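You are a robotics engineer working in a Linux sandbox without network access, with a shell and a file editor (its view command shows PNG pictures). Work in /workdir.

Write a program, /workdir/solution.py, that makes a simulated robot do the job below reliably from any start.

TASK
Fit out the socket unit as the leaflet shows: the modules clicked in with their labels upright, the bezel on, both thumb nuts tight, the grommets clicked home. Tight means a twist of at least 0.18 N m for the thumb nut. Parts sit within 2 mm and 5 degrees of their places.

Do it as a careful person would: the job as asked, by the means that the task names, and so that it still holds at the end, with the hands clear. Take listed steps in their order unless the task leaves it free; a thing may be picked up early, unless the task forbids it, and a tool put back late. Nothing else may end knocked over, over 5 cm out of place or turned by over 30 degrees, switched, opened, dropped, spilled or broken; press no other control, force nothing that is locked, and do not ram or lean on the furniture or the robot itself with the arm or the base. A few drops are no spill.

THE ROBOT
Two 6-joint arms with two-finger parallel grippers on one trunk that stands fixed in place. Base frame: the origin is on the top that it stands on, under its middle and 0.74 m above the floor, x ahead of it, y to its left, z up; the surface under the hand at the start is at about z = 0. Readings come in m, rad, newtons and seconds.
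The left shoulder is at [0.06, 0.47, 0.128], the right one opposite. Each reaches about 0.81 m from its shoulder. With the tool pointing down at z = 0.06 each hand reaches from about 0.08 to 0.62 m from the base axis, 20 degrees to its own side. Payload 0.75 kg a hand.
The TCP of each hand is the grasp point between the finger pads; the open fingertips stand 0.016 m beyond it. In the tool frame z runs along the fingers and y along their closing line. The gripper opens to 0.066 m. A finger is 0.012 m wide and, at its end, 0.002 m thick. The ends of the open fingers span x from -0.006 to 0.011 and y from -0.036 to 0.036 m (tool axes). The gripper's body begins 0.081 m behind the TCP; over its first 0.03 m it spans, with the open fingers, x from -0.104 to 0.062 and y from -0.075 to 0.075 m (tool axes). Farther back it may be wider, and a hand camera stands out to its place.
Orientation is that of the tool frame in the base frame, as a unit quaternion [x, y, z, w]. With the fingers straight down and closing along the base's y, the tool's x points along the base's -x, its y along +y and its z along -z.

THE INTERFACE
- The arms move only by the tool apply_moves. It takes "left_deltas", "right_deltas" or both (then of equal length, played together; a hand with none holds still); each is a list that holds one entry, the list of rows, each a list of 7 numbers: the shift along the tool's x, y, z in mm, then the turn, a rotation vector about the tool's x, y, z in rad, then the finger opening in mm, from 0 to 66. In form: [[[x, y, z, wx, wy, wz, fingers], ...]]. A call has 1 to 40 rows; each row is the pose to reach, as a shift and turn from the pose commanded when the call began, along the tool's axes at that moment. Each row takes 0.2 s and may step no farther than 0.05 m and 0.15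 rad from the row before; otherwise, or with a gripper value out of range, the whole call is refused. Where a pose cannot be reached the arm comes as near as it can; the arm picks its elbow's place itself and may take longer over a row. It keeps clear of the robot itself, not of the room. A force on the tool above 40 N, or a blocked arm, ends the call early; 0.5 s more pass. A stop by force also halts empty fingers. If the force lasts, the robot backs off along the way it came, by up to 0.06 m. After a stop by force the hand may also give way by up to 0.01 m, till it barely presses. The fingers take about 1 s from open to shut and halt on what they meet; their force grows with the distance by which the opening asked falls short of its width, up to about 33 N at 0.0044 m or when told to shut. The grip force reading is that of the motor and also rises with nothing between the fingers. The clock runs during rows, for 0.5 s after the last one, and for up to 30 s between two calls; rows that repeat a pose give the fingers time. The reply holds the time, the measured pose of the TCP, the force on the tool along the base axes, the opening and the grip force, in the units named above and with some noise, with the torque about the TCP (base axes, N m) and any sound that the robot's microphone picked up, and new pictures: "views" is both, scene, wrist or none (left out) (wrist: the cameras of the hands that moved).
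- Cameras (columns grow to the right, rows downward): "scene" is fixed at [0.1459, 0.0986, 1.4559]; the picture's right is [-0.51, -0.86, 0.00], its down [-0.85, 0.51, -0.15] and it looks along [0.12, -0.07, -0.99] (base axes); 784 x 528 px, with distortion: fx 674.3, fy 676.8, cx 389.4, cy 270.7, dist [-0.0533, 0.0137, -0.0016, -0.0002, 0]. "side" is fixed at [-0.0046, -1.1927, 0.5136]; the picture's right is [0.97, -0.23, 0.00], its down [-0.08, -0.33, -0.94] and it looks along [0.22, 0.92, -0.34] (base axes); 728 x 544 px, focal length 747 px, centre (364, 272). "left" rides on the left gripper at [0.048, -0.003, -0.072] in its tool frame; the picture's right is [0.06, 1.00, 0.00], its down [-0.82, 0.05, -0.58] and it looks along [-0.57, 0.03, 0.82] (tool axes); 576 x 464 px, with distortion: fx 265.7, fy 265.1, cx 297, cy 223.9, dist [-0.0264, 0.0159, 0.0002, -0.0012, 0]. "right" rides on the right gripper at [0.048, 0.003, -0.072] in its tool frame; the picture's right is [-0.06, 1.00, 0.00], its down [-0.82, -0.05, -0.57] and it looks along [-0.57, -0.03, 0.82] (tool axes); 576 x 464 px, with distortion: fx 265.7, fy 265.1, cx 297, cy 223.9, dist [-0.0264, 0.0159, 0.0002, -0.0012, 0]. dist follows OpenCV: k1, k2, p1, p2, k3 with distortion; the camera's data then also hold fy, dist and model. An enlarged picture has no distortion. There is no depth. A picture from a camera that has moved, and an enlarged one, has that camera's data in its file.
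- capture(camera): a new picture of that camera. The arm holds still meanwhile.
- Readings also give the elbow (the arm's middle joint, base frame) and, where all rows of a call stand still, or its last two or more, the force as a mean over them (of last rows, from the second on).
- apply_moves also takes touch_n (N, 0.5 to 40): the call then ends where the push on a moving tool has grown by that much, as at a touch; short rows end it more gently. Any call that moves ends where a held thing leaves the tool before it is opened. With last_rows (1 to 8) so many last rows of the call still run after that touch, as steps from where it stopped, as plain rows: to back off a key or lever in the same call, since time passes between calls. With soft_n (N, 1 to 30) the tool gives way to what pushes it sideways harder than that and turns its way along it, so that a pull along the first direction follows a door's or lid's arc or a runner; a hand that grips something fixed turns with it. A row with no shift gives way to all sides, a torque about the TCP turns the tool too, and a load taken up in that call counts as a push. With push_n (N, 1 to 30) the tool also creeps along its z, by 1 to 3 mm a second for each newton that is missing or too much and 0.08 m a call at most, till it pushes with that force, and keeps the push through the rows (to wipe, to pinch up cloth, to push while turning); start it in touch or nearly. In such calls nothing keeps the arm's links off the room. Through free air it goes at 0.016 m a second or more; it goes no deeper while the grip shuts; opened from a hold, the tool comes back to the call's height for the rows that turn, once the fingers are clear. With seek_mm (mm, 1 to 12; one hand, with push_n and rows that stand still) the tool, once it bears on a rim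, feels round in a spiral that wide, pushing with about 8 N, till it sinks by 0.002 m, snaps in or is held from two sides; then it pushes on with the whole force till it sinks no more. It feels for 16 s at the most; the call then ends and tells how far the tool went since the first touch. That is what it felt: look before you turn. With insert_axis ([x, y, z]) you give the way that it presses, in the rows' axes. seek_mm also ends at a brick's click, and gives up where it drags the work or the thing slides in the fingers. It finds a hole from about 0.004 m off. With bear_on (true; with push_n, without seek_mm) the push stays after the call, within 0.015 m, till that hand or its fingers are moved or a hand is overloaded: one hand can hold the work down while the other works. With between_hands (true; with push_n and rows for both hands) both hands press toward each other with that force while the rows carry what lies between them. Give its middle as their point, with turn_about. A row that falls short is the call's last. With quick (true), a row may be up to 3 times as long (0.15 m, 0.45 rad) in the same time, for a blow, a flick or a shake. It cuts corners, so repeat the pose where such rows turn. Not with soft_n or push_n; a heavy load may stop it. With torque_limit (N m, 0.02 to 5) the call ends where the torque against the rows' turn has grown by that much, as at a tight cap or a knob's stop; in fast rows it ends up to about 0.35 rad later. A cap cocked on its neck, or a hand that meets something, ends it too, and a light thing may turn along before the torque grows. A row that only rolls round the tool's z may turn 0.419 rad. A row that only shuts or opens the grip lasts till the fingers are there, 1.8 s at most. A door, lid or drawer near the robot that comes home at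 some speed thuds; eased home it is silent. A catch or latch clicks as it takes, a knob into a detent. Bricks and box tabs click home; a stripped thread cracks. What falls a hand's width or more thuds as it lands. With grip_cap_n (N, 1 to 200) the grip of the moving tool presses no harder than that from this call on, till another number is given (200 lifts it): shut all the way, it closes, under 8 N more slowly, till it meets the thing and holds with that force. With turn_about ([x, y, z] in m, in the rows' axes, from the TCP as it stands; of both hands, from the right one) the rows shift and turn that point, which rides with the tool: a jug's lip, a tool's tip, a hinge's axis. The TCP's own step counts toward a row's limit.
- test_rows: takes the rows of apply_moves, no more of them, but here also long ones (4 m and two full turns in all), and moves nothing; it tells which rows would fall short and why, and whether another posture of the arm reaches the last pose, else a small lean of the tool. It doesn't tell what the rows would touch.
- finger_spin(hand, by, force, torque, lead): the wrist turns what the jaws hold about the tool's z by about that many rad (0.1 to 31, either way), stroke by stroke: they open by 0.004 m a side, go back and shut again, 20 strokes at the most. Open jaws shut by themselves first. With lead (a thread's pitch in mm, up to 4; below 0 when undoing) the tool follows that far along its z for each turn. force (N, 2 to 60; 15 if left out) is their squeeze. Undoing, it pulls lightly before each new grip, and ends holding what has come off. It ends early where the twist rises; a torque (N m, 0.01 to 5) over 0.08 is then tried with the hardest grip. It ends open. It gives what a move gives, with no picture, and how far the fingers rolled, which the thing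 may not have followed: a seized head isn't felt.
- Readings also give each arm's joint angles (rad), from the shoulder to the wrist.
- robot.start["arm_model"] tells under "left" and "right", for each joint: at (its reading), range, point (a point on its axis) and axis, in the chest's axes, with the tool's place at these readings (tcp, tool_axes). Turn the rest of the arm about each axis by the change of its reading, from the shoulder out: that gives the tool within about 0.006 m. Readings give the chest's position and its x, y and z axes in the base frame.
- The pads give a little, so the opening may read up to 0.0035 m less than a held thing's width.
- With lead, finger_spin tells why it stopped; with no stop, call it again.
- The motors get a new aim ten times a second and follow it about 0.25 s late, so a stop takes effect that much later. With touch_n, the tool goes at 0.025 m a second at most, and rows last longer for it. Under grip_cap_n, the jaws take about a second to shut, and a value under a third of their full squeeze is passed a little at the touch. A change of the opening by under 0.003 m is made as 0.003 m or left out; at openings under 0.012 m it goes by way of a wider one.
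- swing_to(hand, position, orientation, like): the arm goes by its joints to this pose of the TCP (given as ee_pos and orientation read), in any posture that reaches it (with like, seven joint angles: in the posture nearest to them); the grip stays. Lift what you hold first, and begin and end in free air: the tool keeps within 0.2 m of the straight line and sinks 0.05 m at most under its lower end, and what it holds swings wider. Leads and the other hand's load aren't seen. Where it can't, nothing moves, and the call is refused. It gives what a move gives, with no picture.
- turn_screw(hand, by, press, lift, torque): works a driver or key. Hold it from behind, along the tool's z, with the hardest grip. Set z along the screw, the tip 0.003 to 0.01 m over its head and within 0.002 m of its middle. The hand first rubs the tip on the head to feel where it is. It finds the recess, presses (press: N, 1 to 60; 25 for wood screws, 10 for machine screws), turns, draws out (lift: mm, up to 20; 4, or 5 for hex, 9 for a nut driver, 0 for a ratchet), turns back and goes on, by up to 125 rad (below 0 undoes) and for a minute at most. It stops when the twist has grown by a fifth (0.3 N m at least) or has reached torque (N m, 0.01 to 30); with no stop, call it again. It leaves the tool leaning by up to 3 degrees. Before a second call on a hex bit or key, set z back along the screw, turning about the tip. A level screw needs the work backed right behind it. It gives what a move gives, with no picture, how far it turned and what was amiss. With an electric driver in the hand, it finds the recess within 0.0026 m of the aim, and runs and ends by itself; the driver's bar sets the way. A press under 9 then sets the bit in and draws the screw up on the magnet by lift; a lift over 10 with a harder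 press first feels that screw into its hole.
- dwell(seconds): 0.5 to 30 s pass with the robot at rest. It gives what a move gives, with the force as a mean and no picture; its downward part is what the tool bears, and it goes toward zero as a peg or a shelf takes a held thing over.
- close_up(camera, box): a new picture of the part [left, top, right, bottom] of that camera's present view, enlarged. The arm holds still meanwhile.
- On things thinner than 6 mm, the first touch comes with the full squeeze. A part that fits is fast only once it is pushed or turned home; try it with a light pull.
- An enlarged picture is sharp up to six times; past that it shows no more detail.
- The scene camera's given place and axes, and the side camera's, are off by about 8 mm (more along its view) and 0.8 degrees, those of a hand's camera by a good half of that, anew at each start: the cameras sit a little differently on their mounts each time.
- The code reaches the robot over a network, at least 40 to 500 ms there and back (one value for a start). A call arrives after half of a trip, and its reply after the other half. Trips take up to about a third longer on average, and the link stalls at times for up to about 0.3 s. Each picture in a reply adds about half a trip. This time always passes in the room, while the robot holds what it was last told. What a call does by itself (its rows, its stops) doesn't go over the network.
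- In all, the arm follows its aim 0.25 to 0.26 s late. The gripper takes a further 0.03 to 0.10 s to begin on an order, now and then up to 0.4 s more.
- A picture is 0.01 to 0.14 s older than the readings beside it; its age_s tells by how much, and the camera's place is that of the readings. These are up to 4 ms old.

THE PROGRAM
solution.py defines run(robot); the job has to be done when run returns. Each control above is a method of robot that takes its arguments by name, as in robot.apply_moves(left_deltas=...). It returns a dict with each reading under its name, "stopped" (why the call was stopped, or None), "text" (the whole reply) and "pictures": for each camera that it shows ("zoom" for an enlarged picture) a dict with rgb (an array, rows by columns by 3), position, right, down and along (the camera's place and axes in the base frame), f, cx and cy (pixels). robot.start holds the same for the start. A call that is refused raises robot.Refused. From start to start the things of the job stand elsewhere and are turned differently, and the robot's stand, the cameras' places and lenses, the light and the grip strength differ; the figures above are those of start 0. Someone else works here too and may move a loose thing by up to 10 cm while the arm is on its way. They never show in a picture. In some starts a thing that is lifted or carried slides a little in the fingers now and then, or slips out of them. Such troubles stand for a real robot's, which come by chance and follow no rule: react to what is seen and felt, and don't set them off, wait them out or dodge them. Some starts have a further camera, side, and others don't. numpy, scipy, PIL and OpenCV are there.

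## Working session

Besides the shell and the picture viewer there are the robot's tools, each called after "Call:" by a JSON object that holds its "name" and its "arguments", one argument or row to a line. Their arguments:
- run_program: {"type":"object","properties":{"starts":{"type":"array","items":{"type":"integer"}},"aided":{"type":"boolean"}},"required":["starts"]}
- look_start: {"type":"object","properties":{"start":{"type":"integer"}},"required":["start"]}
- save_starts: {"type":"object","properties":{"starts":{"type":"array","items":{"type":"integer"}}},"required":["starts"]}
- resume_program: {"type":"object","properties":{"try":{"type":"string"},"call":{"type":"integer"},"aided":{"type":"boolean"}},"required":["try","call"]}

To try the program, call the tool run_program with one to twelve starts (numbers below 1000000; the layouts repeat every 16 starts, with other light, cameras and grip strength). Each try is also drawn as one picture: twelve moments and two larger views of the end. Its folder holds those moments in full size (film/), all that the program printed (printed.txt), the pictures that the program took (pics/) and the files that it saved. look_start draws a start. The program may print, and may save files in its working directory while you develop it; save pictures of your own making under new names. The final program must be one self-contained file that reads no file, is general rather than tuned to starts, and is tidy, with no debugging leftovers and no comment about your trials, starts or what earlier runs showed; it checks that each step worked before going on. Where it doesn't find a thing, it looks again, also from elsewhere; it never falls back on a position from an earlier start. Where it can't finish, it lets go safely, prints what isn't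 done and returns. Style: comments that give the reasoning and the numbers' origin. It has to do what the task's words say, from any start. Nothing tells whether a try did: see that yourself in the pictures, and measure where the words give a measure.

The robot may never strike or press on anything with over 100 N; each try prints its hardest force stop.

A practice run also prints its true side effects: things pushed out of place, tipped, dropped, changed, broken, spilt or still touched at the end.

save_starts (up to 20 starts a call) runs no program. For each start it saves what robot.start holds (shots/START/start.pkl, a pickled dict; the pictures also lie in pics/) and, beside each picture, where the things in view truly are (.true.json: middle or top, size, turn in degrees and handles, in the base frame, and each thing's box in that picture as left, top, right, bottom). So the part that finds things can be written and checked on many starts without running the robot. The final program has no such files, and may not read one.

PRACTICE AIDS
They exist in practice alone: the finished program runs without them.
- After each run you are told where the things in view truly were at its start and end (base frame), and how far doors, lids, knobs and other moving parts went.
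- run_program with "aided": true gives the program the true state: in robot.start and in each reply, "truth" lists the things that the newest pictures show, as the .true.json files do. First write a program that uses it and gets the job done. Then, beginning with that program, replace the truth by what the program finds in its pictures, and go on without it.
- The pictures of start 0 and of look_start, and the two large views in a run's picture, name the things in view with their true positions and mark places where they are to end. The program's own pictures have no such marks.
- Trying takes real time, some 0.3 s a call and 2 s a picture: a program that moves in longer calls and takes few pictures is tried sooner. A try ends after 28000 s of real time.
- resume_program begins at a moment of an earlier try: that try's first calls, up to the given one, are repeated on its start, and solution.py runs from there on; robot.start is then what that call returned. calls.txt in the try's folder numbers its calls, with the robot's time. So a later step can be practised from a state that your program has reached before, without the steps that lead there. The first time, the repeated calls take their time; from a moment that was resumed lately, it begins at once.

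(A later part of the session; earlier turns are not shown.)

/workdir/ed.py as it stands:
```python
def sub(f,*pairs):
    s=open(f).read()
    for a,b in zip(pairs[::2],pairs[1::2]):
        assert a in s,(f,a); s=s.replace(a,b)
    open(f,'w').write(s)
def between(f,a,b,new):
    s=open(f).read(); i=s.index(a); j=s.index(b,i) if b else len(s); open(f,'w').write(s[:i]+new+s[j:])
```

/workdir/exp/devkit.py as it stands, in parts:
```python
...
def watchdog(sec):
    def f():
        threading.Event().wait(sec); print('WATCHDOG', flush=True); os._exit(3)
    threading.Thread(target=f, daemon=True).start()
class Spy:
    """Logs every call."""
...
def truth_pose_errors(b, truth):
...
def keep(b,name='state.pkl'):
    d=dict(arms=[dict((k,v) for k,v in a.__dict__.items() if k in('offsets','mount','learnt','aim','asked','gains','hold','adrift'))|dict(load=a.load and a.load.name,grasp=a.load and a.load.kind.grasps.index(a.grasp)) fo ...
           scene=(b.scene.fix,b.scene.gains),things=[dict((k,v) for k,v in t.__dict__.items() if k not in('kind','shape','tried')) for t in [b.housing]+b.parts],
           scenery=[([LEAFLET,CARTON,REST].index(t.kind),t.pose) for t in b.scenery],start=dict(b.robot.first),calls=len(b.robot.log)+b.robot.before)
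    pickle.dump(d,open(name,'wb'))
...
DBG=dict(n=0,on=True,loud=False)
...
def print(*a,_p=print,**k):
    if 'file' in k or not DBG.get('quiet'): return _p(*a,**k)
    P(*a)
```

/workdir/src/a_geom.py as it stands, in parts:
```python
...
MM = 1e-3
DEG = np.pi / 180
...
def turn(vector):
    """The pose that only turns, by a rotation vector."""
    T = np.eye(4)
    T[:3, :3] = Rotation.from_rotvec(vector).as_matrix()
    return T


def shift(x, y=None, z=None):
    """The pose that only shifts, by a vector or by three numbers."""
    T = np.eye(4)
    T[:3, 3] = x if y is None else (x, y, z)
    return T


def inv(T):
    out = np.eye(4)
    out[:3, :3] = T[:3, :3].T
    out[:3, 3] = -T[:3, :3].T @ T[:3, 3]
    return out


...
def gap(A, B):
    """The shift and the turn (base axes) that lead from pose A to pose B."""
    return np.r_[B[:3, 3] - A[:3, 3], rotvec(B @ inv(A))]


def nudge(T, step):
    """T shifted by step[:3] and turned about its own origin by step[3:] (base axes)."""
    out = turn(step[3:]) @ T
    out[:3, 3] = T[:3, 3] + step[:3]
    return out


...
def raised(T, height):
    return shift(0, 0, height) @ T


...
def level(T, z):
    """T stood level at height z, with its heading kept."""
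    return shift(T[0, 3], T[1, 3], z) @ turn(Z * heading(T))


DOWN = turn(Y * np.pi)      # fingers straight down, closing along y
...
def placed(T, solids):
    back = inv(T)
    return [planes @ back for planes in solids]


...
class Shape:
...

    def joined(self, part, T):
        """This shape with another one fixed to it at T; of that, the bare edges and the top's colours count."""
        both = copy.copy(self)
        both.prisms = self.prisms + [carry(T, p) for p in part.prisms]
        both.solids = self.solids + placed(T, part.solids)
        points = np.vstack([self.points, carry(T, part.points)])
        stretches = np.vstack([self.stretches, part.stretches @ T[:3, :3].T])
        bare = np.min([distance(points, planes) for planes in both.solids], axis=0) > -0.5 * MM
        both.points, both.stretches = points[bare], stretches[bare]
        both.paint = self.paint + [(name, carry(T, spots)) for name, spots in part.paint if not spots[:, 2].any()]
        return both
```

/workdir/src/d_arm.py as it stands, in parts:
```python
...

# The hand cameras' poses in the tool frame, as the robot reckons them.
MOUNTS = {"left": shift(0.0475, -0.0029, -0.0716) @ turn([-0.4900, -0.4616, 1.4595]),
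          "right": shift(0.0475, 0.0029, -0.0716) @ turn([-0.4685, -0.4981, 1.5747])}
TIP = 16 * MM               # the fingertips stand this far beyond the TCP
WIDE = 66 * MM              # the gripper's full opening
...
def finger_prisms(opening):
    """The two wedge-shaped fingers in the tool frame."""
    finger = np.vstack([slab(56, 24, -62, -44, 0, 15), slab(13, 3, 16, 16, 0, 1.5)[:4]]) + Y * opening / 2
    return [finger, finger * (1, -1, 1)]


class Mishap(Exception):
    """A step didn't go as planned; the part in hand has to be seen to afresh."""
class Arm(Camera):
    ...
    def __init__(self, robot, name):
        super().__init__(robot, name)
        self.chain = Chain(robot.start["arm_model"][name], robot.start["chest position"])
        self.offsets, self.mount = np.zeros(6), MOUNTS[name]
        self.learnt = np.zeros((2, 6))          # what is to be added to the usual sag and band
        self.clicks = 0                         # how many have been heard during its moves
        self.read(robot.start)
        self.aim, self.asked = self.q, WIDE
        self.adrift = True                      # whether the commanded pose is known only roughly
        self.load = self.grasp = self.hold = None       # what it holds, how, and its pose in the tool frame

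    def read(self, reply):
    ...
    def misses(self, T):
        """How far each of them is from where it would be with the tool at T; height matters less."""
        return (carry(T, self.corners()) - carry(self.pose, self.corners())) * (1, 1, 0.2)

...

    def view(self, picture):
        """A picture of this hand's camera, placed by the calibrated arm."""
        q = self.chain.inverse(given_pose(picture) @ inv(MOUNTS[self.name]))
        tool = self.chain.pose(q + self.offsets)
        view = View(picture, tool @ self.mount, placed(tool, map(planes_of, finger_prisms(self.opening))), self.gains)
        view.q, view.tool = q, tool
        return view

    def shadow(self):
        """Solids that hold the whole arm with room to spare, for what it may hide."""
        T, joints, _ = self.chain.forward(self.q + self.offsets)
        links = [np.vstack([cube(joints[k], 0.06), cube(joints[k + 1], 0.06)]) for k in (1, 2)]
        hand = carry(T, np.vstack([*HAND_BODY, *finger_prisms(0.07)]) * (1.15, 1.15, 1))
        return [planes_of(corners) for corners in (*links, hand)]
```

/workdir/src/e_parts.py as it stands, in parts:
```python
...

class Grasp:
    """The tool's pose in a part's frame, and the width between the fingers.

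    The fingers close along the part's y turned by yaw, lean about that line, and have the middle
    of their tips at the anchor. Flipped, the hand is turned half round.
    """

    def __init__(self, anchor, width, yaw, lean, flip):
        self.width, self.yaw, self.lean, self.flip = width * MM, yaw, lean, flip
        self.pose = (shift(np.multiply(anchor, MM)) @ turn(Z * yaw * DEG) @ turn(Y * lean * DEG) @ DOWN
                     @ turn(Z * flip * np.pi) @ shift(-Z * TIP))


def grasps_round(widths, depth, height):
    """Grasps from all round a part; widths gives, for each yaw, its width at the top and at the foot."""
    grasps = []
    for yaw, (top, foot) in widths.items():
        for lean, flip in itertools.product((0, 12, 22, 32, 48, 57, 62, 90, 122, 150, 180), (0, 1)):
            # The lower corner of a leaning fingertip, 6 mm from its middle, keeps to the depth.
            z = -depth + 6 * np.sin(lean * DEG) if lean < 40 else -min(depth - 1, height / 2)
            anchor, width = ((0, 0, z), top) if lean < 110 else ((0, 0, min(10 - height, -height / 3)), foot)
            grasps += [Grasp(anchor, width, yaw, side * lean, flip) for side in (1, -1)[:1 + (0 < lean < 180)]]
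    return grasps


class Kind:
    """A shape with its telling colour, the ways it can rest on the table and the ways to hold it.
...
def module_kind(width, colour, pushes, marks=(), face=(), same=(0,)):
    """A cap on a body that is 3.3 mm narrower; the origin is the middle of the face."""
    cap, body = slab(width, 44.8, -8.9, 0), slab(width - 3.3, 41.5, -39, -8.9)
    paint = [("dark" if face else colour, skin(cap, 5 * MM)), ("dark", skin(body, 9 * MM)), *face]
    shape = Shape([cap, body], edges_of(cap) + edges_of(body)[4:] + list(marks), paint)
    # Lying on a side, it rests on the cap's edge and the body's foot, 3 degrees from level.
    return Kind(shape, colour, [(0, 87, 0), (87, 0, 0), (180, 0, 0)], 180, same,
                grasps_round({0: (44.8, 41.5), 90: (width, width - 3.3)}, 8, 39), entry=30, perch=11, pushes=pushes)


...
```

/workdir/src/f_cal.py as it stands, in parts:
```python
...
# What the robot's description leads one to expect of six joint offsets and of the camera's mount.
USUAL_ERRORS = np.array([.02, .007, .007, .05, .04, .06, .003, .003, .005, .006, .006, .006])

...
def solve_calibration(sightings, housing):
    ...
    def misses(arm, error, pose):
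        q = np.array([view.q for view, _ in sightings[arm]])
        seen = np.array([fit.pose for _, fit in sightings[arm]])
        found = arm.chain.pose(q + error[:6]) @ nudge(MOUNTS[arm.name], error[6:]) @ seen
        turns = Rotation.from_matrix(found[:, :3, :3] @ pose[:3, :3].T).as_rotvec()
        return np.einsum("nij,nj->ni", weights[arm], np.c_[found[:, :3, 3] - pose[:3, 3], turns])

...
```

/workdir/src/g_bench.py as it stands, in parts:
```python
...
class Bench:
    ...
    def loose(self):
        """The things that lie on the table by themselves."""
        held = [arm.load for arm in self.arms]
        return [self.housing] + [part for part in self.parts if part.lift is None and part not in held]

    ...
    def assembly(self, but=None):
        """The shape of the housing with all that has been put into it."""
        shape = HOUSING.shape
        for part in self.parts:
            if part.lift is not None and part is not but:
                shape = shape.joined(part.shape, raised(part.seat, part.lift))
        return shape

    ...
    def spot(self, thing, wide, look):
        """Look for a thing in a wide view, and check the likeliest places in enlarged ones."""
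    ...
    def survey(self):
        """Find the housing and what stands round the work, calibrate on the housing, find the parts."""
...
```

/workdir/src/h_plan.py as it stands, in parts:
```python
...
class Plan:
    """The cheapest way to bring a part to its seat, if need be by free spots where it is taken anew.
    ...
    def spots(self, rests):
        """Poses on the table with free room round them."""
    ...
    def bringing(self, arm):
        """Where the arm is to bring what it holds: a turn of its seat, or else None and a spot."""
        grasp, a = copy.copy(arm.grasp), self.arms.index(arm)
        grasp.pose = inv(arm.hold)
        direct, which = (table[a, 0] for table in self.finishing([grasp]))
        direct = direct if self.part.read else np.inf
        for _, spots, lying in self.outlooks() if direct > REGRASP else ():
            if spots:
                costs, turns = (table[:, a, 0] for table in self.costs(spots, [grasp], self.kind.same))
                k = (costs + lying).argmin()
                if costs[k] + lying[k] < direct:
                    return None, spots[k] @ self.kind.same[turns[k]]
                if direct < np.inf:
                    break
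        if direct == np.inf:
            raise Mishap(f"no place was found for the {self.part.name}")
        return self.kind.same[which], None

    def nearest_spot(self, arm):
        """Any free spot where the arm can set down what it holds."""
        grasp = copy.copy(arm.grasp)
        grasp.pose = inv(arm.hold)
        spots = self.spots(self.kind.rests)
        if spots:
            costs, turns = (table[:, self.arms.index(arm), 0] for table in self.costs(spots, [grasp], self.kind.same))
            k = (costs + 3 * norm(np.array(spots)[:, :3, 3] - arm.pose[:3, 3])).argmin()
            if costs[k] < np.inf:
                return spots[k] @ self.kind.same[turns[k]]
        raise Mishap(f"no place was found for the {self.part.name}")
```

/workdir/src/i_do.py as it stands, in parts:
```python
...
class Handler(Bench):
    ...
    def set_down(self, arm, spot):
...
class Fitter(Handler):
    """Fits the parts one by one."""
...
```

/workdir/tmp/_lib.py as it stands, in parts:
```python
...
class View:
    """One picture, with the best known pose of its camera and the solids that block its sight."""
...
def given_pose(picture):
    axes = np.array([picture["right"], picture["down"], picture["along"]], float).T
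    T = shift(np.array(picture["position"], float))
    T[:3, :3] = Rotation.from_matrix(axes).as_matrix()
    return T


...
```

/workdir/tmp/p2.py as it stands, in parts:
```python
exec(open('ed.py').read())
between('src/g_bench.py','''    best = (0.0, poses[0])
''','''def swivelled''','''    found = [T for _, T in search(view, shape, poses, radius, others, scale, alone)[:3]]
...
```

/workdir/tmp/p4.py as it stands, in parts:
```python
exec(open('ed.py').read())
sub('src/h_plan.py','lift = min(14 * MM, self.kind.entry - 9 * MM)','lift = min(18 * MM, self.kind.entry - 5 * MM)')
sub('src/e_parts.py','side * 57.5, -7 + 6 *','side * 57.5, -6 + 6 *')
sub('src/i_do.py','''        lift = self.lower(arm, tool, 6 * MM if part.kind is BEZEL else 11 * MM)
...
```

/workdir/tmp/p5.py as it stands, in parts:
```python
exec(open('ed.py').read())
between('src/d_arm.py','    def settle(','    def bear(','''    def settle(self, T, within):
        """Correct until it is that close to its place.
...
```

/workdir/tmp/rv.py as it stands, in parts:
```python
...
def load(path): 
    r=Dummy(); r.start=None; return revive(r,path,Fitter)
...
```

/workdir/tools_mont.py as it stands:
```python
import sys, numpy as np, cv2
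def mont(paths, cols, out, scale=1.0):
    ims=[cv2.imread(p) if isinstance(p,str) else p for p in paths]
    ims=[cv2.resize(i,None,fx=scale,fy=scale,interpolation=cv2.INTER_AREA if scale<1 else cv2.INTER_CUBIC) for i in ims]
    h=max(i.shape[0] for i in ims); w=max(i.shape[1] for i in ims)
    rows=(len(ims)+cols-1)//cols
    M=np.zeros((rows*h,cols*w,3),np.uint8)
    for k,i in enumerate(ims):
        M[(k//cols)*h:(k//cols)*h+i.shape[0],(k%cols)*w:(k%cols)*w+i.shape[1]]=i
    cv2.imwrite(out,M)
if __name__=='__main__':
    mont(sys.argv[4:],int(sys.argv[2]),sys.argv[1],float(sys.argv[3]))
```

```bash
cd /workdir; cat src/i_do.py
```

```text
# ---------------------------------------------------------------- handling the parts

def read_face(view, part):
    """Turn an upright module's pose the way its face shows, for its outline doesn't tell."""
    def darkest(x, y, z):
        """The darker tones in a square of 7 mm round a point of the face."""
        grid = np.array([(x + dx, y + dy, z) for dx in np.arange(-3.5, 4, 0.5) for dy in np.arange(-3.5, 4, 0.5)])
        return np.percentile(sample(view.tones(), view.project(carry(part.pose, grid * MM))).max(axis=-1), 12)

    if part.kind is MAINS:
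        # The pin holes lie 10 mm from the middle, 4 mm down in the recess, and belong along x.
        right, wrong = ((darkest(x, y, -4) + darkest(-x, -y, -4)) / 2 for x, y in ((10, 0), (0, 10)))
        angle = np.pi / 2
    elif part.kind.colour in LABELLED:
        # The port lies about 7 mm from the middle, and the label farther out on the other side.
        right, wrong, angle = darkest(0, -7, 0), darkest(0, 7, 0), np.pi
    else:
        right, wrong, angle = 0, 1, 0
    P('   face', part.name, float(right), float(wrong))
    if wrong < right:
        part.pose = part.pose @ turn(Z * angle)
    part.read = abs(right - wrong) > 0.2


class Handler(Bench):
    """Takes parts up and sets them down."""

    def measure(self, arm, thing):
        """A close look with a hand's camera; the scene camera may have been 15 mm off."""
        view = arm.look(thing.around(0.015))
        poses = swivelled(thing, thing.kind.rested(thing.pose), range(-8, 9, 4))
        score, pose = fit_near(view, thing, poses, 0.02, self.solids(thing))
        if score < SURE - 0.1:
            thing.pose = None
            raise Mishap(f"the {thing.name} isn't where it was")
        thing.pose = pose
        if pose[2, 2] > 0.9:
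            read_face(view, thing)

    def take(self, part):
        for _ in range(4):
            arm, grasp, way = Plan(self, part).taking()
            before, opening = part.pose, min(grasp.width + GAPE, WIDE)
            part.tried[arm, grasp] += 0.7
            arm.asked = opening
            self.travel(arm, raised(part.pose @ way, HOVER))
            if not self.undisturbed():
                part.tried.clear()
                raise Mishap("something has been moved")
            self.measure(arm, part)
            tool, ideal = part.pose @ way, part.kind.rested(part.pose) @ way
            if (norm(gap(before, part.pose)[3:]) < 0.3 and arm.allows(ideal, opening)
                    and awkwardness(arm, self.relief(but=part), ideal[None], opening)[0] < np.inf):
                break
            part.tried[arm, grasp] -= 0.6
        else:
            raise Mishap(f"the {part.name} can't be taken")
        arm.line(raised(tool, 0.6 * HOVER))
        arm.line(tool)
        arm.settle(tool, 1.2 * MM)
        arm.grip(0)
        arm.load, arm.grasp, arm.hold = part, grasp, inv(grasp.pose)
        P('   grip', arm.opening, grasp.width)
        if not arm.holds():
            raise Mishap(f"the fingers missed the {part.name}")
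        arm.line(raised(tool, HOVER))
        self.inspect(arm)
        return arm

    def inspect(self, arm, view=None):
        """How the part lies in the fingers: the pads set it square, but it can slide and swivel on them."""
        part = arm.load
        view = view or arm.look(part.around(0.01, arm.pose @ arm.hold))
        pads = view.tool @ shift(Z * (TIP - 4 * MM))
        starts = [pads @ shift(0, 0, slide * MM) @ turn(Y * swivel * DEG) @ inv(pads) @ view.tool @ arm.hold
                  for slide, swivel in ((3, 0), (-3, 0), (0, 10), (0, -10), (0, 22), (0, -22))]
        fit = track(view, part.shape, view.tool @ arm.hold, doubt([3, 1.5, 3], [0.7, 5, 0.7], view.tool), (), starts)
        if fit.support < 0.3:
            raise Mishap(f"the {part.name} doesn't lie in the fingers as it should")
        arm.hold = inv(view.tool) @ fit.pose

    def release(self, arm, gape):
        arm.load.pose, arm.load = arm.pose @ arm.hold, None
        arm.grip(arm.grasp.width + gape)

    def set_down(self, arm, spot):
        part = arm.load
        self.travel(arm, raised(spot, HOVER) @ inv(arm.hold))
        self.inspect(arm)
        tool = spot @ inv(arm.hold)
        arm.line(raised(tool, 8 * MM))
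        arm.settle(raised(tool, 8 * MM), 1.5 * MM)
        # The height is right to a millimetre, and aimed 3 mm deeper, the soft arm presses with about 10 N.
        arm.line(raised(tool, -3 * MM), step=6 * MM, free=False)
        P('   set down', gap(tool, arm.pose) * 1000, arm.force)
        self.release(arm, GAPE)
        part.pose = part.kind.rested(part.pose)
        arm.line(raised(tool, HOVER))


def roll_range(arm, relief):
    """The angles between which the wrist can roll from where it is, with the hand's body clear."""
    angles = np.arange(-2.8, 2.85, 0.1)
    points, ranks = hand_points(round(arm.asked / MM))
    poses = arm.chain.pose(np.array([(*arm.q[:5], angle) for angle in angles]) + arm.offsets)
    blocked = angles[relief.spare(poses, points[ranks == 2], 3) < 0]
    return (max([-2.8, *(blocked[blocked < arm.q[5] - 0.2] + 0.1)]),
            min([2.8, *(blocked[blocked > arm.q[5] + 0.2] - 0.1)]))


def twist_tight(arm, limit):
    """Turn a held nut on in small steps; tells whether it got tight, or else still runs free.

    On a free nut it reads up to 0.1 N m, from the wrist's friction and noise, so 0.32 is asked
    of it where 0.18 is needed. A seated nut's twist grows by 0.03 N m a step.
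    """
    twists = [0.0]
    while arm.aim[5] < limit and np.mean(twists[-2:]) > 0.02 * min(len(twists) - 3, 6) - 0.03 and len(twists) < 25:
        arm.roll(arm.aim[5] + 0.04)
        twists.append(arm.twist)
        if np.mean(twists[-2:]) > 0.32:
            P('   twists', np.array(twists))
            return True
    P('   twists', np.array(twists))
    return False


class Fitter(Handler):
    """Fits the parts one by one."""

    def measure_housing(self, arm):
        view, housing, others = arm.look(), self.housing, ()
        if arm.load:
            self.inspect(arm, view)
            others = placed(view.tool @ arm.hold, arm.load.shape.solids)
        score, pose = fit_near(view, housing, swivelled(housing, housing.pose, (0, -2, 2)), 0.012, others)
        if score < SURE - 0.15:
            housing.pose = None
            raise Mishap("the housing isn't where it was")
        housing.pose = pose

    def sight(self, arm):
        """One picture shows both the part in the fingers and the housing round its place."""
        housing, part = self.housing, arm.load
        place = (housing.pose @ part.seat)[:3, 3]
        view = arm.look(np.vstack([cube(place, 0.04), part.around(0.005, arm.pose @ arm.hold)]))
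        self.inspect(arm, view)
        fit = track(view, housing.shape, housing.pose, doubt([1.2] * 3, [0.3] * 3),
                    placed(view.tool @ arm.hold, part.shape.solids),
                    [shift(2.5 * MM * side * axis) @ housing.pose for axis in (X, Y, Z) for side in (-1, 1)])
        if fit.support < 0.35:
            raise Mishap("the housing isn't where it was")
        housing.pose = fit.pose

    def line_up(self, arm, same):
        """Bring the part to 3 mm over its hole; gives the tool's pose for any height over the seat."""
        seat, entry = arm.load.seat @ same, arm.load.kind.entry

        def tool(lift):
            return self.housing.pose @ raised(seat, lift) @ inv(arm.hold)

        self.travel(arm, tool(entry + 35 * MM))
        self.measure_housing(arm)
        # At 13 mm it is still above the caps next to it, between which it has 2 mm of room.
        for lift, within in ((entry + 13 * MM, 1.5 * MM), (entry + 3 * MM, 0.7 * MM)):
            for _ in range(3):
                arm.line(tool(lift))
                arm.settle(tool(lift), within)
                self.sight(arm)
                if arm.miss(tool(lift)) < within + 1 * MM:
                    break
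            P('   lined', lift, arm.settle(tool(lift), within))
        return tool

    def lower(self, arm, tool, lift):
        """Aim the tool at that height; gives the height that it has truly reached."""
        arm.line(tool(lift), step=5 * MM, free=False)
        P('   lower', lift, gap(tool(0), arm.pose) * 1000, arm.force)
        return gap(tool(0), arm.pose)[2]

    def lodge(self, part, lift):
        part.lift = lift
        self.housing.shape = self.assembly()

    def plug_in(self, arm, same):
        """Bring a part into its bay or hole, or onto its studs, as far as it goes with no force."""
        part = arm.load
        entry, clicks = part.kind.entry, arm.clicks
        tool = self.line_up(arm, same)
        # A nut's bore has 0.2 mm of room and next to no lead-in, so it always has to be felt for.
        lift = self.lower(arm, tool, entry + 1 * MM if part.kind is NUT else entry - 8 * MM)
        if lift > entry - 3 * MM and part.kind is not BEZEL:
            arm.seek()
            offset = gap(tool(0), arm.pose)[:3]
            lift, self.housing.pose = offset[2], shift(offset * (0.5, 0.5, 0)) @ self.housing.pose
            P('   seek', offset * 1000, arm.force, sound(arm.reply))
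        if lift > entry - 3 * MM or not arm.holds():
            raise Mishap(f"the {part.name} met the rim of its place")
        # The fingertips stay above the caps; a part that clicks comes to rest at 11 to 14 mm anyway.
        tips = carry(tool(0), np.vstack(finger_prisms(arm.opening)))[:, 2].min() - self.housing.pose[2, 3]
        deepest = CAP - tips if part.kind is BEZEL else max(CAP + 2 * MM - tips, 11 * MM)
        if lift > deepest + 1 * MM:
            self.lower(arm, tool, deepest)
        # A part that has caught on something swivels or slides in the fingers while the hand goes on.
        self.inspect(arm)
        corners = carry(inv(self.housing.pose @ part.seat @ same) @ arm.pose @ arm.hold, part.shape.corners)
        P('   in', (corners - part.shape.corners)[:, 2].max() * 1000)
        if (corners - part.shape.corners)[:, 2].max() > entry - 2 * MM:
            raise Mishap(f"the {part.name} has caught on its way in")
        self.release(arm, 8 * MM)
        part.seat = part.seat @ same
        self.lodge(part, part.kind.perch)
        arm.line(raised(arm.pose, 35 * MM))
        part.clicked = arm.clicks > clicks

    def proud(self, arm, part):
        """Look how far a part that has been put in stands over its seat."""
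        seat = self.housing.pose @ part.seat
        view = arm.look(part.around(0.02, seat))
        others = placed(self.housing.pose, self.assembly(but=part).solids)
        fits = [refine([view], part.shape, raised(seat, lift * MM), doubt([0.7, 0.7, 3], [1, 1, 1]), None, others,
                       np.array([1.5, 0.8, 0.4, 0.2]) * MM) for lift in (0, 5, 11)]
        P('   proud', np.array([(f.support, gap(seat, f.pose)[2] * 1000) for f in fits]).ravel())
        self.lodge(part, gap(seat, max(fits, key=lambda fit: fit.support).pose)[2])
        return part.lift

    def approach(self, part):
        """Bring the upright fingers of the arm with the easier reach over a part that has been put in.

        Gives that arm, and its tool's pose for any height of the fingertips over the seated part's top.
        """
        pushes, relief = part.kind.pushes, self.relief()
        tools = self.housing.pose @ raised(part.seat, part.lift + 8 * MM) @ np.array([push.pose for push in pushes])
        costs = [awkwardness(arm, relief, tools, pushes[0].width) + 0.5 * norm(arm.pose[:3, 3] - tools[0, :3, 3])
                 + 0.1 * np.abs(arm.joints(tools)[:, 5] - arm.q[5])
                 + 10 * max(norm((tools[0, :3, 3] - arm.chain.shoulder)[:2]) - 0.45, 0) for arm in self.arms]
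        if np.min(costs) == np.inf:
            raise Mishap(f"the {part.name} is out of reach")
        a, k = np.unravel_index(np.argmin(costs), np.shape(costs))
        arm = self.arms[a]

        def tool(lift):
            return self.housing.pose @ raised(part.seat, lift) @ pushes[k].pose

        arm.asked = pushes[k].width
        self.travel(arm, tool(70 * MM))
        self.measure_housing(arm)
        self.proud(arm, part)
        return arm, tool

    def confirm(self, arm, tool, part, felt):
        """A part counts as fitted when it was felt to be so, and is then seen to be down."""
        arm.line(tool(70 * MM))
        self.lodge(part, 0.0 if felt else part.lift)
        self.measure_housing(arm)
        # The camera reads heights up to 2.5 mm high, where the bevels' edges mislead it.
        part.fitted = self.proud(arm, part) < 3.5 * MM and felt
        if part.fitted:
            self.lodge(part, 0.0)

    def press(self, part):
        """Click a part home. The click comes at 18 to 35 N as read; one more push after it seats the part fully."""
        arm, tool = self.approach(part)
        clicks, firm = arm.clicks, False
        arm.line(tool(part.lift + 5 * MM))
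        arm.settle(tool(part.lift + 5 * MM), 1 * MM)
        with contextlib.suppress(Mishap):
            self.lower(arm, tool, part.lift - 3 * MM)
            for force in range(13, 40, 3):
                firm, part.clicked = force > 24, part.clicked or arm.clicks > clicks
                arm.bear(tool(gap(tool(0), arm.pose)[2]), force)
                P('   press', arm.name, force, gap(tool(0), arm.pose) * 1000, arm.force, sound(arm.reply))
                if part.clicked or arm.force[2] > 34.5:
                    break
        part.clicked |= arm.clicks > clicks
        height = gap(tool(0), arm.pose)[2]
        if part.clicked and height < 3 * MM:
            arm.line(tool(70 * MM))
            self.lodge(part, 0.0)
            part.fitted = True
        else:
            self.confirm(arm, tool, part, part.clicked or (firm and height < 2 * MM))

    def tighten(self, part):
        """Run a nut down its six turns in fast strokes of the wrist, then tighten it in small steps."""
        arm, tool = self.approach(part)
        work = tool(-9 * MM)        # the fingertips stay 5 mm above the bezel
        arm.line(work)
        arm.settle(work, 1 * MM)
        low, high = roll_range(arm, self.relief())
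        # Aimed at the middle of their friction, the other joints let the nut lead the hand.
        rest = arm.joints(work) - arm.play(arm.q)[0]
        tight, seated, turned = False, True, 0.0
        while not tight and turned < 10 * 2 * np.pi:
            arm.send([np.r_[rest[:5], arm.aim[5]]])
            arm.roll(low)
            # A fast stroke stops late, so there the fingers hold lightly and slip before the thread can strip.
            arm.grip(0, grip_cap_n=200 if seated else 9)
            if arm.opening < 22 * MM:
                raise Mishap(f"the fingers missed the {part.name}")
            if seated:
                tight, seated = twist_tight(arm, high), False
            else:
                with contextlib.suppress(Mishap):
                    arm.roll(high, torque_limit=0.08)
                seated = bool(arm.reply["stopped"]) or arm.twist > 0.12
            turned += max(arm.q[5] - low, 1)
            P('   stroke', gap(work, arm.pose)[:3] * 1000, arm.force, arm.opening, arm.twist, arm.q[5], low, high, sound(arm.reply))
            arm.grip(part.kind.pushes[0].width, grip_cap_n=200)
        arm.roll(arm.joints(work)[5])
        self.confirm(arm, tool, part, tight)

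    def check_bezel(self, part):
        """Once it is on both studs, they guide it past the caps, and it drops the last 7 mm by itself."""
        self.confirm(*self.approach(part), part, True)

    def advance(self, part):
        """The next step for this part, from where it now is."""
        self.find()
        arm = next((arm for arm in self.arms if arm.load is part), None)
        for thing in (self.housing, part):
            if thing.pose is None:
                raise Mishap(f"the {thing.name} wasn't found")
        if part.lift is not None:
            return {NUT: self.tighten, BEZEL: self.check_bezel}.get(part.kind, self.press)(part)
        arm = arm or self.take(part)
        same, spot = Plan(self, part).bringing(arm)
        P(part.name, arm.name, arm.grasp.yaw, arm.grasp.lean, arm.grasp.flip, None if spot is None else spot[:3, 3])
        if spot is None:
            self.plug_in(arm, same)
        else:
            self.set_down(arm, spot)

    def recover(self):
        """After a mishap: feel what the hands still hold, and lift them clear."""
        for arm in self.arms:
            with contextlib.suppress(Mishap, self.robot.Refused):
                if arm.load:
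                    arm.grip(0)
                    if not arm.holds():
                        arm.load.pose, arm.load = None, None
                if not arm.load and arm.asked == 0:
                    arm.grip(arm.opening + GAPE, grip_cap_n=200)
            with contextlib.suppress(Mishap, self.robot.Refused):
                if arm.pose[2, 3] < 0.13:
                    arm.line(raised(arm.pose, 45 * MM))

    def fit(self, part):
        for _ in range(10):
            try:
                self.advance(part)
            except (Mishap, self.robot.Refused) as mishap:
                print(f"Trying anew: {mishap}.")
                self.recover()
            if part.fitted:
                break

    def leave(self):
        """Put down what the hands still hold, and take them clear of the work."""
        for arm in self.arms:
            with contextlib.suppress(Mishap, self.robot.Refused):
                if arm.load:
                    self.set_down(arm, Plan(self, arm.load).nearest_spot(arm))
            with contextlib.suppress(Mishap, self.robot.Refused):
                self.park(arm)
```

```bash
cd /workdir; cat ed.py; cat tmp/rv.py tmp/p1.py; ls runs | tail -30; for f in $(find runs -name state_s.pkl | sort); do echo $f; done | tail -40; ls shots
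```

```text
def sub(f,*pairs):
    s=open(f).read()
    for a,b in zip(pairs[::2],pairs[1::2]):
        assert a in s,(f,a); s=s.replace(a,b)
    open(f,'w').write(s)
def between(f,a,b,new):
    s=open(f).read(); i=s.index(a); j=s.index(b,i) if b else len(s); open(f,'w').write(s[:i]+new+s[j:])
exec(open('dev.py').read()); exec(open('exp/devkit.py').read().split('DBG=dict')[0])
class Dummy: pass
def load(path): 
    r=Dummy(); r.start=None; return revive(r,path,Fitter)
def picture(run,n):
    f=glob.glob('%s/pics/%03d_*.png'%(run,n))[0]; d=json.load(open(f[:-4]+'.json')); d['rgb']=cv2.imread(f)[...,::-1].copy(); return d
exec(open('tmp/rv.py').read())
for f,k in [(sys.argv[1],int(sys.argv[2]))]:
    b=load(f); p=b.parts[k]; pl=Plan(b,p)
    print(f,p.name,p.middle(),p.pose[2,:3],'housing',b.housing.pose[:3,3])
    c,w=pl.costs([p.kind.rested(p.pose)],p.kind.grasps,p.kind.same); c=c[0]
    for a in (0,1): print(' take',a,[(g.yaw,g.lean,g.flip,round(float(x),1)) for g,x in zip(p.kind.grasps,c[a]) if x<np.inf])
    h=pl.finishing(p.kind.grasps)[0]
    for a in (0,1): print(' fin',a,[(g.yaw,g.lean,g.flip,round(float(x),1)) for g,x in zip(p.kind.grasps,h[a]) if x<np.inf])
    for held,spots,lying in pl.outlooks(): print('  outlook',len(spots),np.isfinite(lying).sum(),np.isfinite(held).sum(axis=1),np.isfinite(held+c).sum())
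    print([(t.kind is LEAFLET,t.kind is CARTON,t.pose[:3,3].round(3),round(heading(t.pose)/DEG)) for t in b.scenery])
016_start16
017_start16
018_start16
019_start16
020_start16
021_start16
022_start16
023_start16
024_start16
025_start16
026_start16
027_start16
028_start16
029_start48
029_start49
029_start50
029_start51
029_start52
029_start53
030_start53
031_start51
032_start51
033_start54
033_start55
033_start56
033_start57
033_start58
033_start59
033_start60
033_start61
runs/029_start48/state_s.pkl
runs/029_start49/state_s.pkl
runs/029_start50/state_s.pkl
runs/029_start51/state_s.pkl
runs/029_start52/state_s.pkl
runs/033_start54/state_s.pkl
runs/033_start55/state_s.pkl
runs/033_start56/state_s.pkl
runs/033_start57/state_s.pkl
runs/033_start58/state_s.pkl
runs/033_start59/state_s.pkl
runs/033_start60/state_s.pkl
runs/033_start61/state_s.pkl
0
1
10
11
12
13
14
15
2
3
4
5
6
7
8
9
```

```bash
cd /workdir; cat dev.py; ls shots/10 shots/10/pics; python - <<'E'
import json,glob
for f in glob.glob('/workdir/shots/10/pics/*scene*.true.json'):
    d=json.load(open(f))
    for t in (d if isinstance(d,list) else d.get('things',d)): print(t)
E
```

```text
import sys,pickle,glob,json,time,os
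import numpy as np, cv2
np.set_printoptions(precision=2,suppress=True,linewidth=200)
_src=''.join(open(f).read() for f in sorted(glob.glob('/workdir/src/[a-y]_*.py')))
open('/workdir/tmp/_lib.py','w').write(_src)
exec(compile(_src,'/workdir/tmp/_lib.py','exec'))
from tools_mont import mont
def canvas(v,sc=1,gamma=.75):
    return cv2.resize((255*(v.rgb[...,::-1]/255.)**gamma).astype('u1'),None,fx=sc,fy=sc,interpolation=cv2.INTER_CUBIC)
def dots(im,v,pts,sc=1,col=(0,0,255),r=7):
    for u in v.project(pts):
        if np.abs(u).max()<3000: cv2.circle(im,tuple(np.round(((u+.5)*sc-.5)*8).astype(int).tolist()),r,col,-1,cv2.LINE_AA,3)
    return im
def overlay(v,shape,T,sc=1,im=None,col=(0,0,255),others=()):
    if im is None: im=canvas(v,sc)
    return dots(im,v,carry(T,shape.points[v.shows(shape,T,shape.points,others)]),sc,col)
def plot(series,size=(260,260),title=''):
    im=np.full((size[1],size[0],3),255,'u1'); P=np.vstack([np.c_[x,y] for x,y in series]); lo,hi=P.min(0),P.max(0)+1e-9
    f=lambda p:tuple(int(v) for v in (15+(p[0]-lo[0])/(hi[0]-lo[0])*(size[0]-30),size[1]-15-(p[1]-lo[1])/(hi[1]-lo[1])*(size[1]-45)))
    cv2.line(im,f((0,lo[1])),f((0,hi[1])),(200,200,200)); cv2.line(im,f((lo[0],0)),f((hi[0],0)),(200,200,200)); cv2.rectangle(im,(0,0),(size[0]-1,size[1]-1),(0,0,0))
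    for (x,y),c in zip(series,[(255,0,0),(0,140,0),(0,0,255),(0,0,0),(200,0,200),(0,160,200)]*5):
        for p in zip(x,y): cv2.circle(im,f(p),2,c,-1)
    cv2.putText(im,'%s x %.3g..%.3g y %.3g..%.3g'%(title,lo[0],hi[0],lo[1],hi[1]),(3,14),0,.38,(0,0,0)); return im
shots/10:
pics
start.pkl

shots/10/pics:
000_left.json
000_left.png
000_left.true.json
000_right.json
000_right.png
000_right.true.json
000_scene.json
000_scene.png
000_scene.true.json
000_side.json
000_side.png
000_side.true.json
{'name': 'socket unit housing', 'centre': [0.159, 0.045, 0.033], 'size': [0.25, 0.124, 0.065], 'yaw': -105.0, 'tilt': 0, 'foot_top_z': [0.0, 0.065], 'box': [387, 247, 448, 363]}
{'name': 'bezel', 'centre': [0.374, -0.025, 0.019], 'size': [0.26, 0.136, 0.009], 'yaw': -94.0, 'tilt': 0, 'foot_top_z': [0.014, 0.023], 'box': [274, 240, 351, 366]}
{'name': 'mains socket module', 'centre': [0.299, 0.184, 0.02], 'size': [0.046, 0.045, 0.039], 'yaw': -177.0, 'tilt': 0, 'foot_top_z': [0.0, 0.039], 'box': [360, 376, 384, 398]}
{'name': 'mains socket module', 'centre': [0.367, 0.155, 0.02], 'size': [0.046, 0.045, 0.039], 'yaw': -97.0, 'tilt': 0, 'foot_top_z': [0.0, 0.039], 'box': [328, 371, 351, 392]}
{'name': 'switch module', 'centre': [0.039, 0.303, 0.02], 'size': [0.046, 0.045, 0.039], 'yaw': -149.0, 'tilt': 0, 'foot_top_z': [0.0, 0.039], 'box': [489, 388, 520, 418]}
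{'name': 'charging module', 'centre': [0.251, -0.162, 0.011], 'size': [0.022, 0.045, 0.039], 'yaw': 95.0, 'tilt': 87, 'foot_top_z': [-0.002, 0.023], 'box': [340, 218, 363, 242]}
{'name': 'laptop module', 'centre': [0.229, -0.357, 0.011], 'size': [0.022, 0.045, 0.039], 'yaw': -46.0, 'tilt': 87, 'foot_top_z': [-0.002, 0.023], 'box': [328, 142, 351, 163]}
{'name': 'video module', 'centre': [0.403, 0.263, 0.011], 'size': [0.022, 0.045, 0.039], 'yaw': -93.0, 'tilt': 87, 'foot_top_z': [-0.002, 0.023], 'box': [325, 422, 350, 445]}
{'name': 'network module', 'centre': [0.066, -0.198, 0.011], 'size': [0.022, 0.045, 0.039], 'yaw': -25.0, 'tilt': 87, 'foot_top_z': [-0.002, 0.023], 'box': [415, 182, 434, 205]}
{'name': 'network module', 'centre': [0.415, -0.335, 0.011], 'size': [0.022, 0.045, 0.039], 'yaw': -84.0, 'tilt': 87, 'foot_top_z': [-0.002, 0.023], 'box': [252, 168, 277, 193]}
{'name': 'audio module', 'centre': [0.142, -0.207, 0.011], 'size': [0.022, 0.045, 0.039], 'yaw': 176.0, 'tilt': 87, 'foot_top_z': [-0.002, 0.023], 'box': [382, 188, 402, 211]}
{'name': 'thumb nut', 'centre': [0.233, -0.249, 0.007], 'size': [0.028, 0.028, 0.014], 'yaw': -61.0, 'tilt': 0, 'foot_top_z': [0.0, 0.014], 'box': [343, 187, 356, 200]}
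{'name': 'cable grommet', 'centre': [0.006, 0.164, 0.014], 'size': [0.034, 0.034, 0.028], 'yaw': -65.0, 'tilt': 0, 'foot_top_z': [0.0, 0.028], 'box': [491, 329, 507, 345]}
{'name': 'thumb nut', 'centre': [0.325, -0.247, 0.007], 'size': [0.028, 0.028, 0.014], 'yaw': 79.0, 'tilt': 0, 'foot_top_z': [0.0, 0.014], 'box': [305, 199, 318, 211]}
{'name': 'cable grommet', 'centre': [0.254, 0.368, 0.014], 'size': [0.034, 0.034, 0.028], 'yaw': -127.0, 'tilt': 0, 'foot_top_z': [0.0, 0.028], 'box': [409, 454, 425, 470]}
{'name': 'bezel rest', 'centre': [0.374, -0.025, 0.007], 'size': [0.172, 0.15, 0.014], 'yaw': -94.0, 'tilt': 0, 'foot_top_z': [0.0, 0.014], 'box': [275, 259, 341, 293]}
```

```bash
cd /workdir; cp -r src tmp/src_033; python - <<'E'
exec(open('ed.py').read())
f='src/d_arm.py'
between(f,"# The hand cameras' poses","TIP = 16","")
sub(f,'''        self.offsets, self.mount = np.zeros(6), MOUNTS[name]
        self.learnt''','''        self.offsets = np.zeros(6)
        self.learnt''',
'''        self.read(robot.start)
        self.aim, self.asked''','''        self.read(robot.start)
        self.mount = self.given_mount = inv(self.pose) @ given_pose(self.first)       # the camera in the tool frame
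        self.aim, self.asked''')
between(f,"    def view(self, picture):","    def shadow",'''    def view(self, picture):
        """A picture of this hand's camera, placed by the calibrated arm."""
        fingers = placed(self.pose, map(planes_of, finger_prisms(self.opening)))
        view = View(picture, self.pose @ self.mount, fingers, self.gains)
        view.q = self.q
        return view

    def look(self, points=None):
        """The arm creeps on by some 0.4 mm after a move has ended, so it is let rest and read anew."""
        self.read(self.robot.dwell(seconds=0.5))
        return super().look(points)

''')
f='src/f_cal.py'
sub(f,"nudge(MOUNTS[arm.name], error[6:])","nudge(arm.given_mount, error[6:])",
 ".003, .003, .005, .006, .006, .006]",".004, .004, .006, .007, .007, .007]")
f='src/i_do.py'
sub(f,"view.tool","arm.pose")
f='src/a_geom.py'
between(f,"    def joined(self, part, T):","        both = copy",'''    def joined(self, part, T, painted):
        """This shape with another one fixed to it at T; of that, only the edges that stay bare count."""
''')
sub(f,"for name, spots in part.paint if not spots[:, 2].any()]","for name, spots in part.paint if painted]")
f='src/g_bench.py'
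sub(f,"shape.joined(part.shape, raised(part.seat, part.lift))","shape.joined(part.shape, raised(part.seat, part.lift), painted=part is self.bezel)")
f='src/e_parts.py'
between(f,"class Grasp:","def grasps_round",'''class Grasp:
    """The tool's pose in a part's frame, and the width between the fingers.

    The fingers close along the part's y turned by yaw (or, endwise, along its z), lean about that
    line, and have the middle of their tips at the anchor. Flipped, the hand is turned half round.
    """

    def __init__(self, anchor, width, yaw, lean, flip, endwise=False):
        self.width, self.yaw, self.lean, self.flip = width * MM, yaw, lean, flip
        self.pose = (shift(np.multiply(anchor, MM)) @ turn(Z * yaw * DEG) @ turn(X * endwise * np.pi / 2)
                     @ turn(Y * lean * DEG) @ DOWN @ turn(Z * flip * np.pi) @ shift(-Z * TIP))


''')
sub(f,'''    # Lying on a side, it rests on the cap's edge and the body's foot, 3 degrees from level.
    return Kind(shape, colour, [(0, 87, 0), (87, 0, 0), (180, 0, 0)], 180, same,
                grasps_round({0: (44.8, 41.5), 90: (width, width - 3.3)}, 8, 39), entry=30, perch=11, pushes=pushes)''',
'''    grasps = grasps_round({0: (44.8, 41.5), 90: (width, width - 3.3)}, 8, 39)
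    if width < 30:      # where its sides are hemmed in, a lying one can be fetched out by its face and foot
        grasps += [Grasp((0, 0, -19.5), 39, 0, side * lean, flip, endwise=True)
                   for side in (-1, 1) for lean in (0, 45, 60, 75, 90, 105, 120, 135, 180) for flip in (0, 1)]
    # Lying on a side, it rests on the cap's edge and the body's foot, 3 degrees from level.
    return Kind(shape, colour, [(0, 87, 0), (87, 0, 0), (180, 0, 0)], 180, same, grasps,
                entry=30, perch=11, pushes=pushes)''')
f='src/h_plan.py'
between(f,"    def nearest_spot",None,"")
s=open(f).read().rstrip()+"\n"; open(f,'w').write(s)
sub(f,'''                costs, turns = (table[:, a, 0] for table in self.costs(spots, [grasp], self.kind.same))
''','''                # The hold as seen may be some millimetres deeper than the one planned.
                above = raised(np.array(spots), 4 * MM)
                costs, turns = (table[:, a, 0] for table in self.costs(above, [grasp], self.kind.same))
''','''        if direct == np.inf:
            raise Mishap(f"no place was found for the {self.part.name}")
        return self.kind.same[which], None
''','''        return (self.kind.same[which], None) if direct < np.inf else (None, self.part.pose)
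''','''a turn of its seat, or else None and a spot."""''','''a turn of its seat, or else None and a spot.

        Where nothing else will do, the spot is the one from which it was taken.
        """''')
f='src/i_do.py'
sub(f,"self.set_down(arm, Plan(self, arm.load).nearest_spot(arm))","self.set_down(arm, arm.load.pose)",
"        arm.load, arm.grasp, arm.hold = part, grasp, inv(grasp.pose)\n","        arm.load, arm.grasp, arm.hold = part, grasp, inv(grasp.pose)\n        part.pose = ideal @ arm.hold\n")
E
grep -n "MOUNTS\|\.tool\b" src/*.py exp/devkit.py; sed -i "s/'offsets','mount',/'offsets','mount','given_mount',/" exp/devkit.py
cat > exp/e20.py <<'E'
def run(robot):
    watchdog(1500); robot=Spy(robot); DBG['quiet']=DBG['loud']=True
    b=Fitter(robot); b.survey(); keep(b,'state_s.pkl'); DBG['quiet']=False
    print([[round(float(m),1) for m in v] for v in b.misses.values()],[t.name for t in b.loose() if t.pose is None],len(b.scenery))
    for a in b.arms: print(a.offsets*1000,gap(a.given_mount,a.mount)*1000)
    print(truth_pose_errors(b,robot.capture(camera='scene')['truth']))
    pickle.dump(robot.log,open('log.pkl','wb'))
E
python build.py exp/devkit.py exp/e20.py
```

```text
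2044 lines
```

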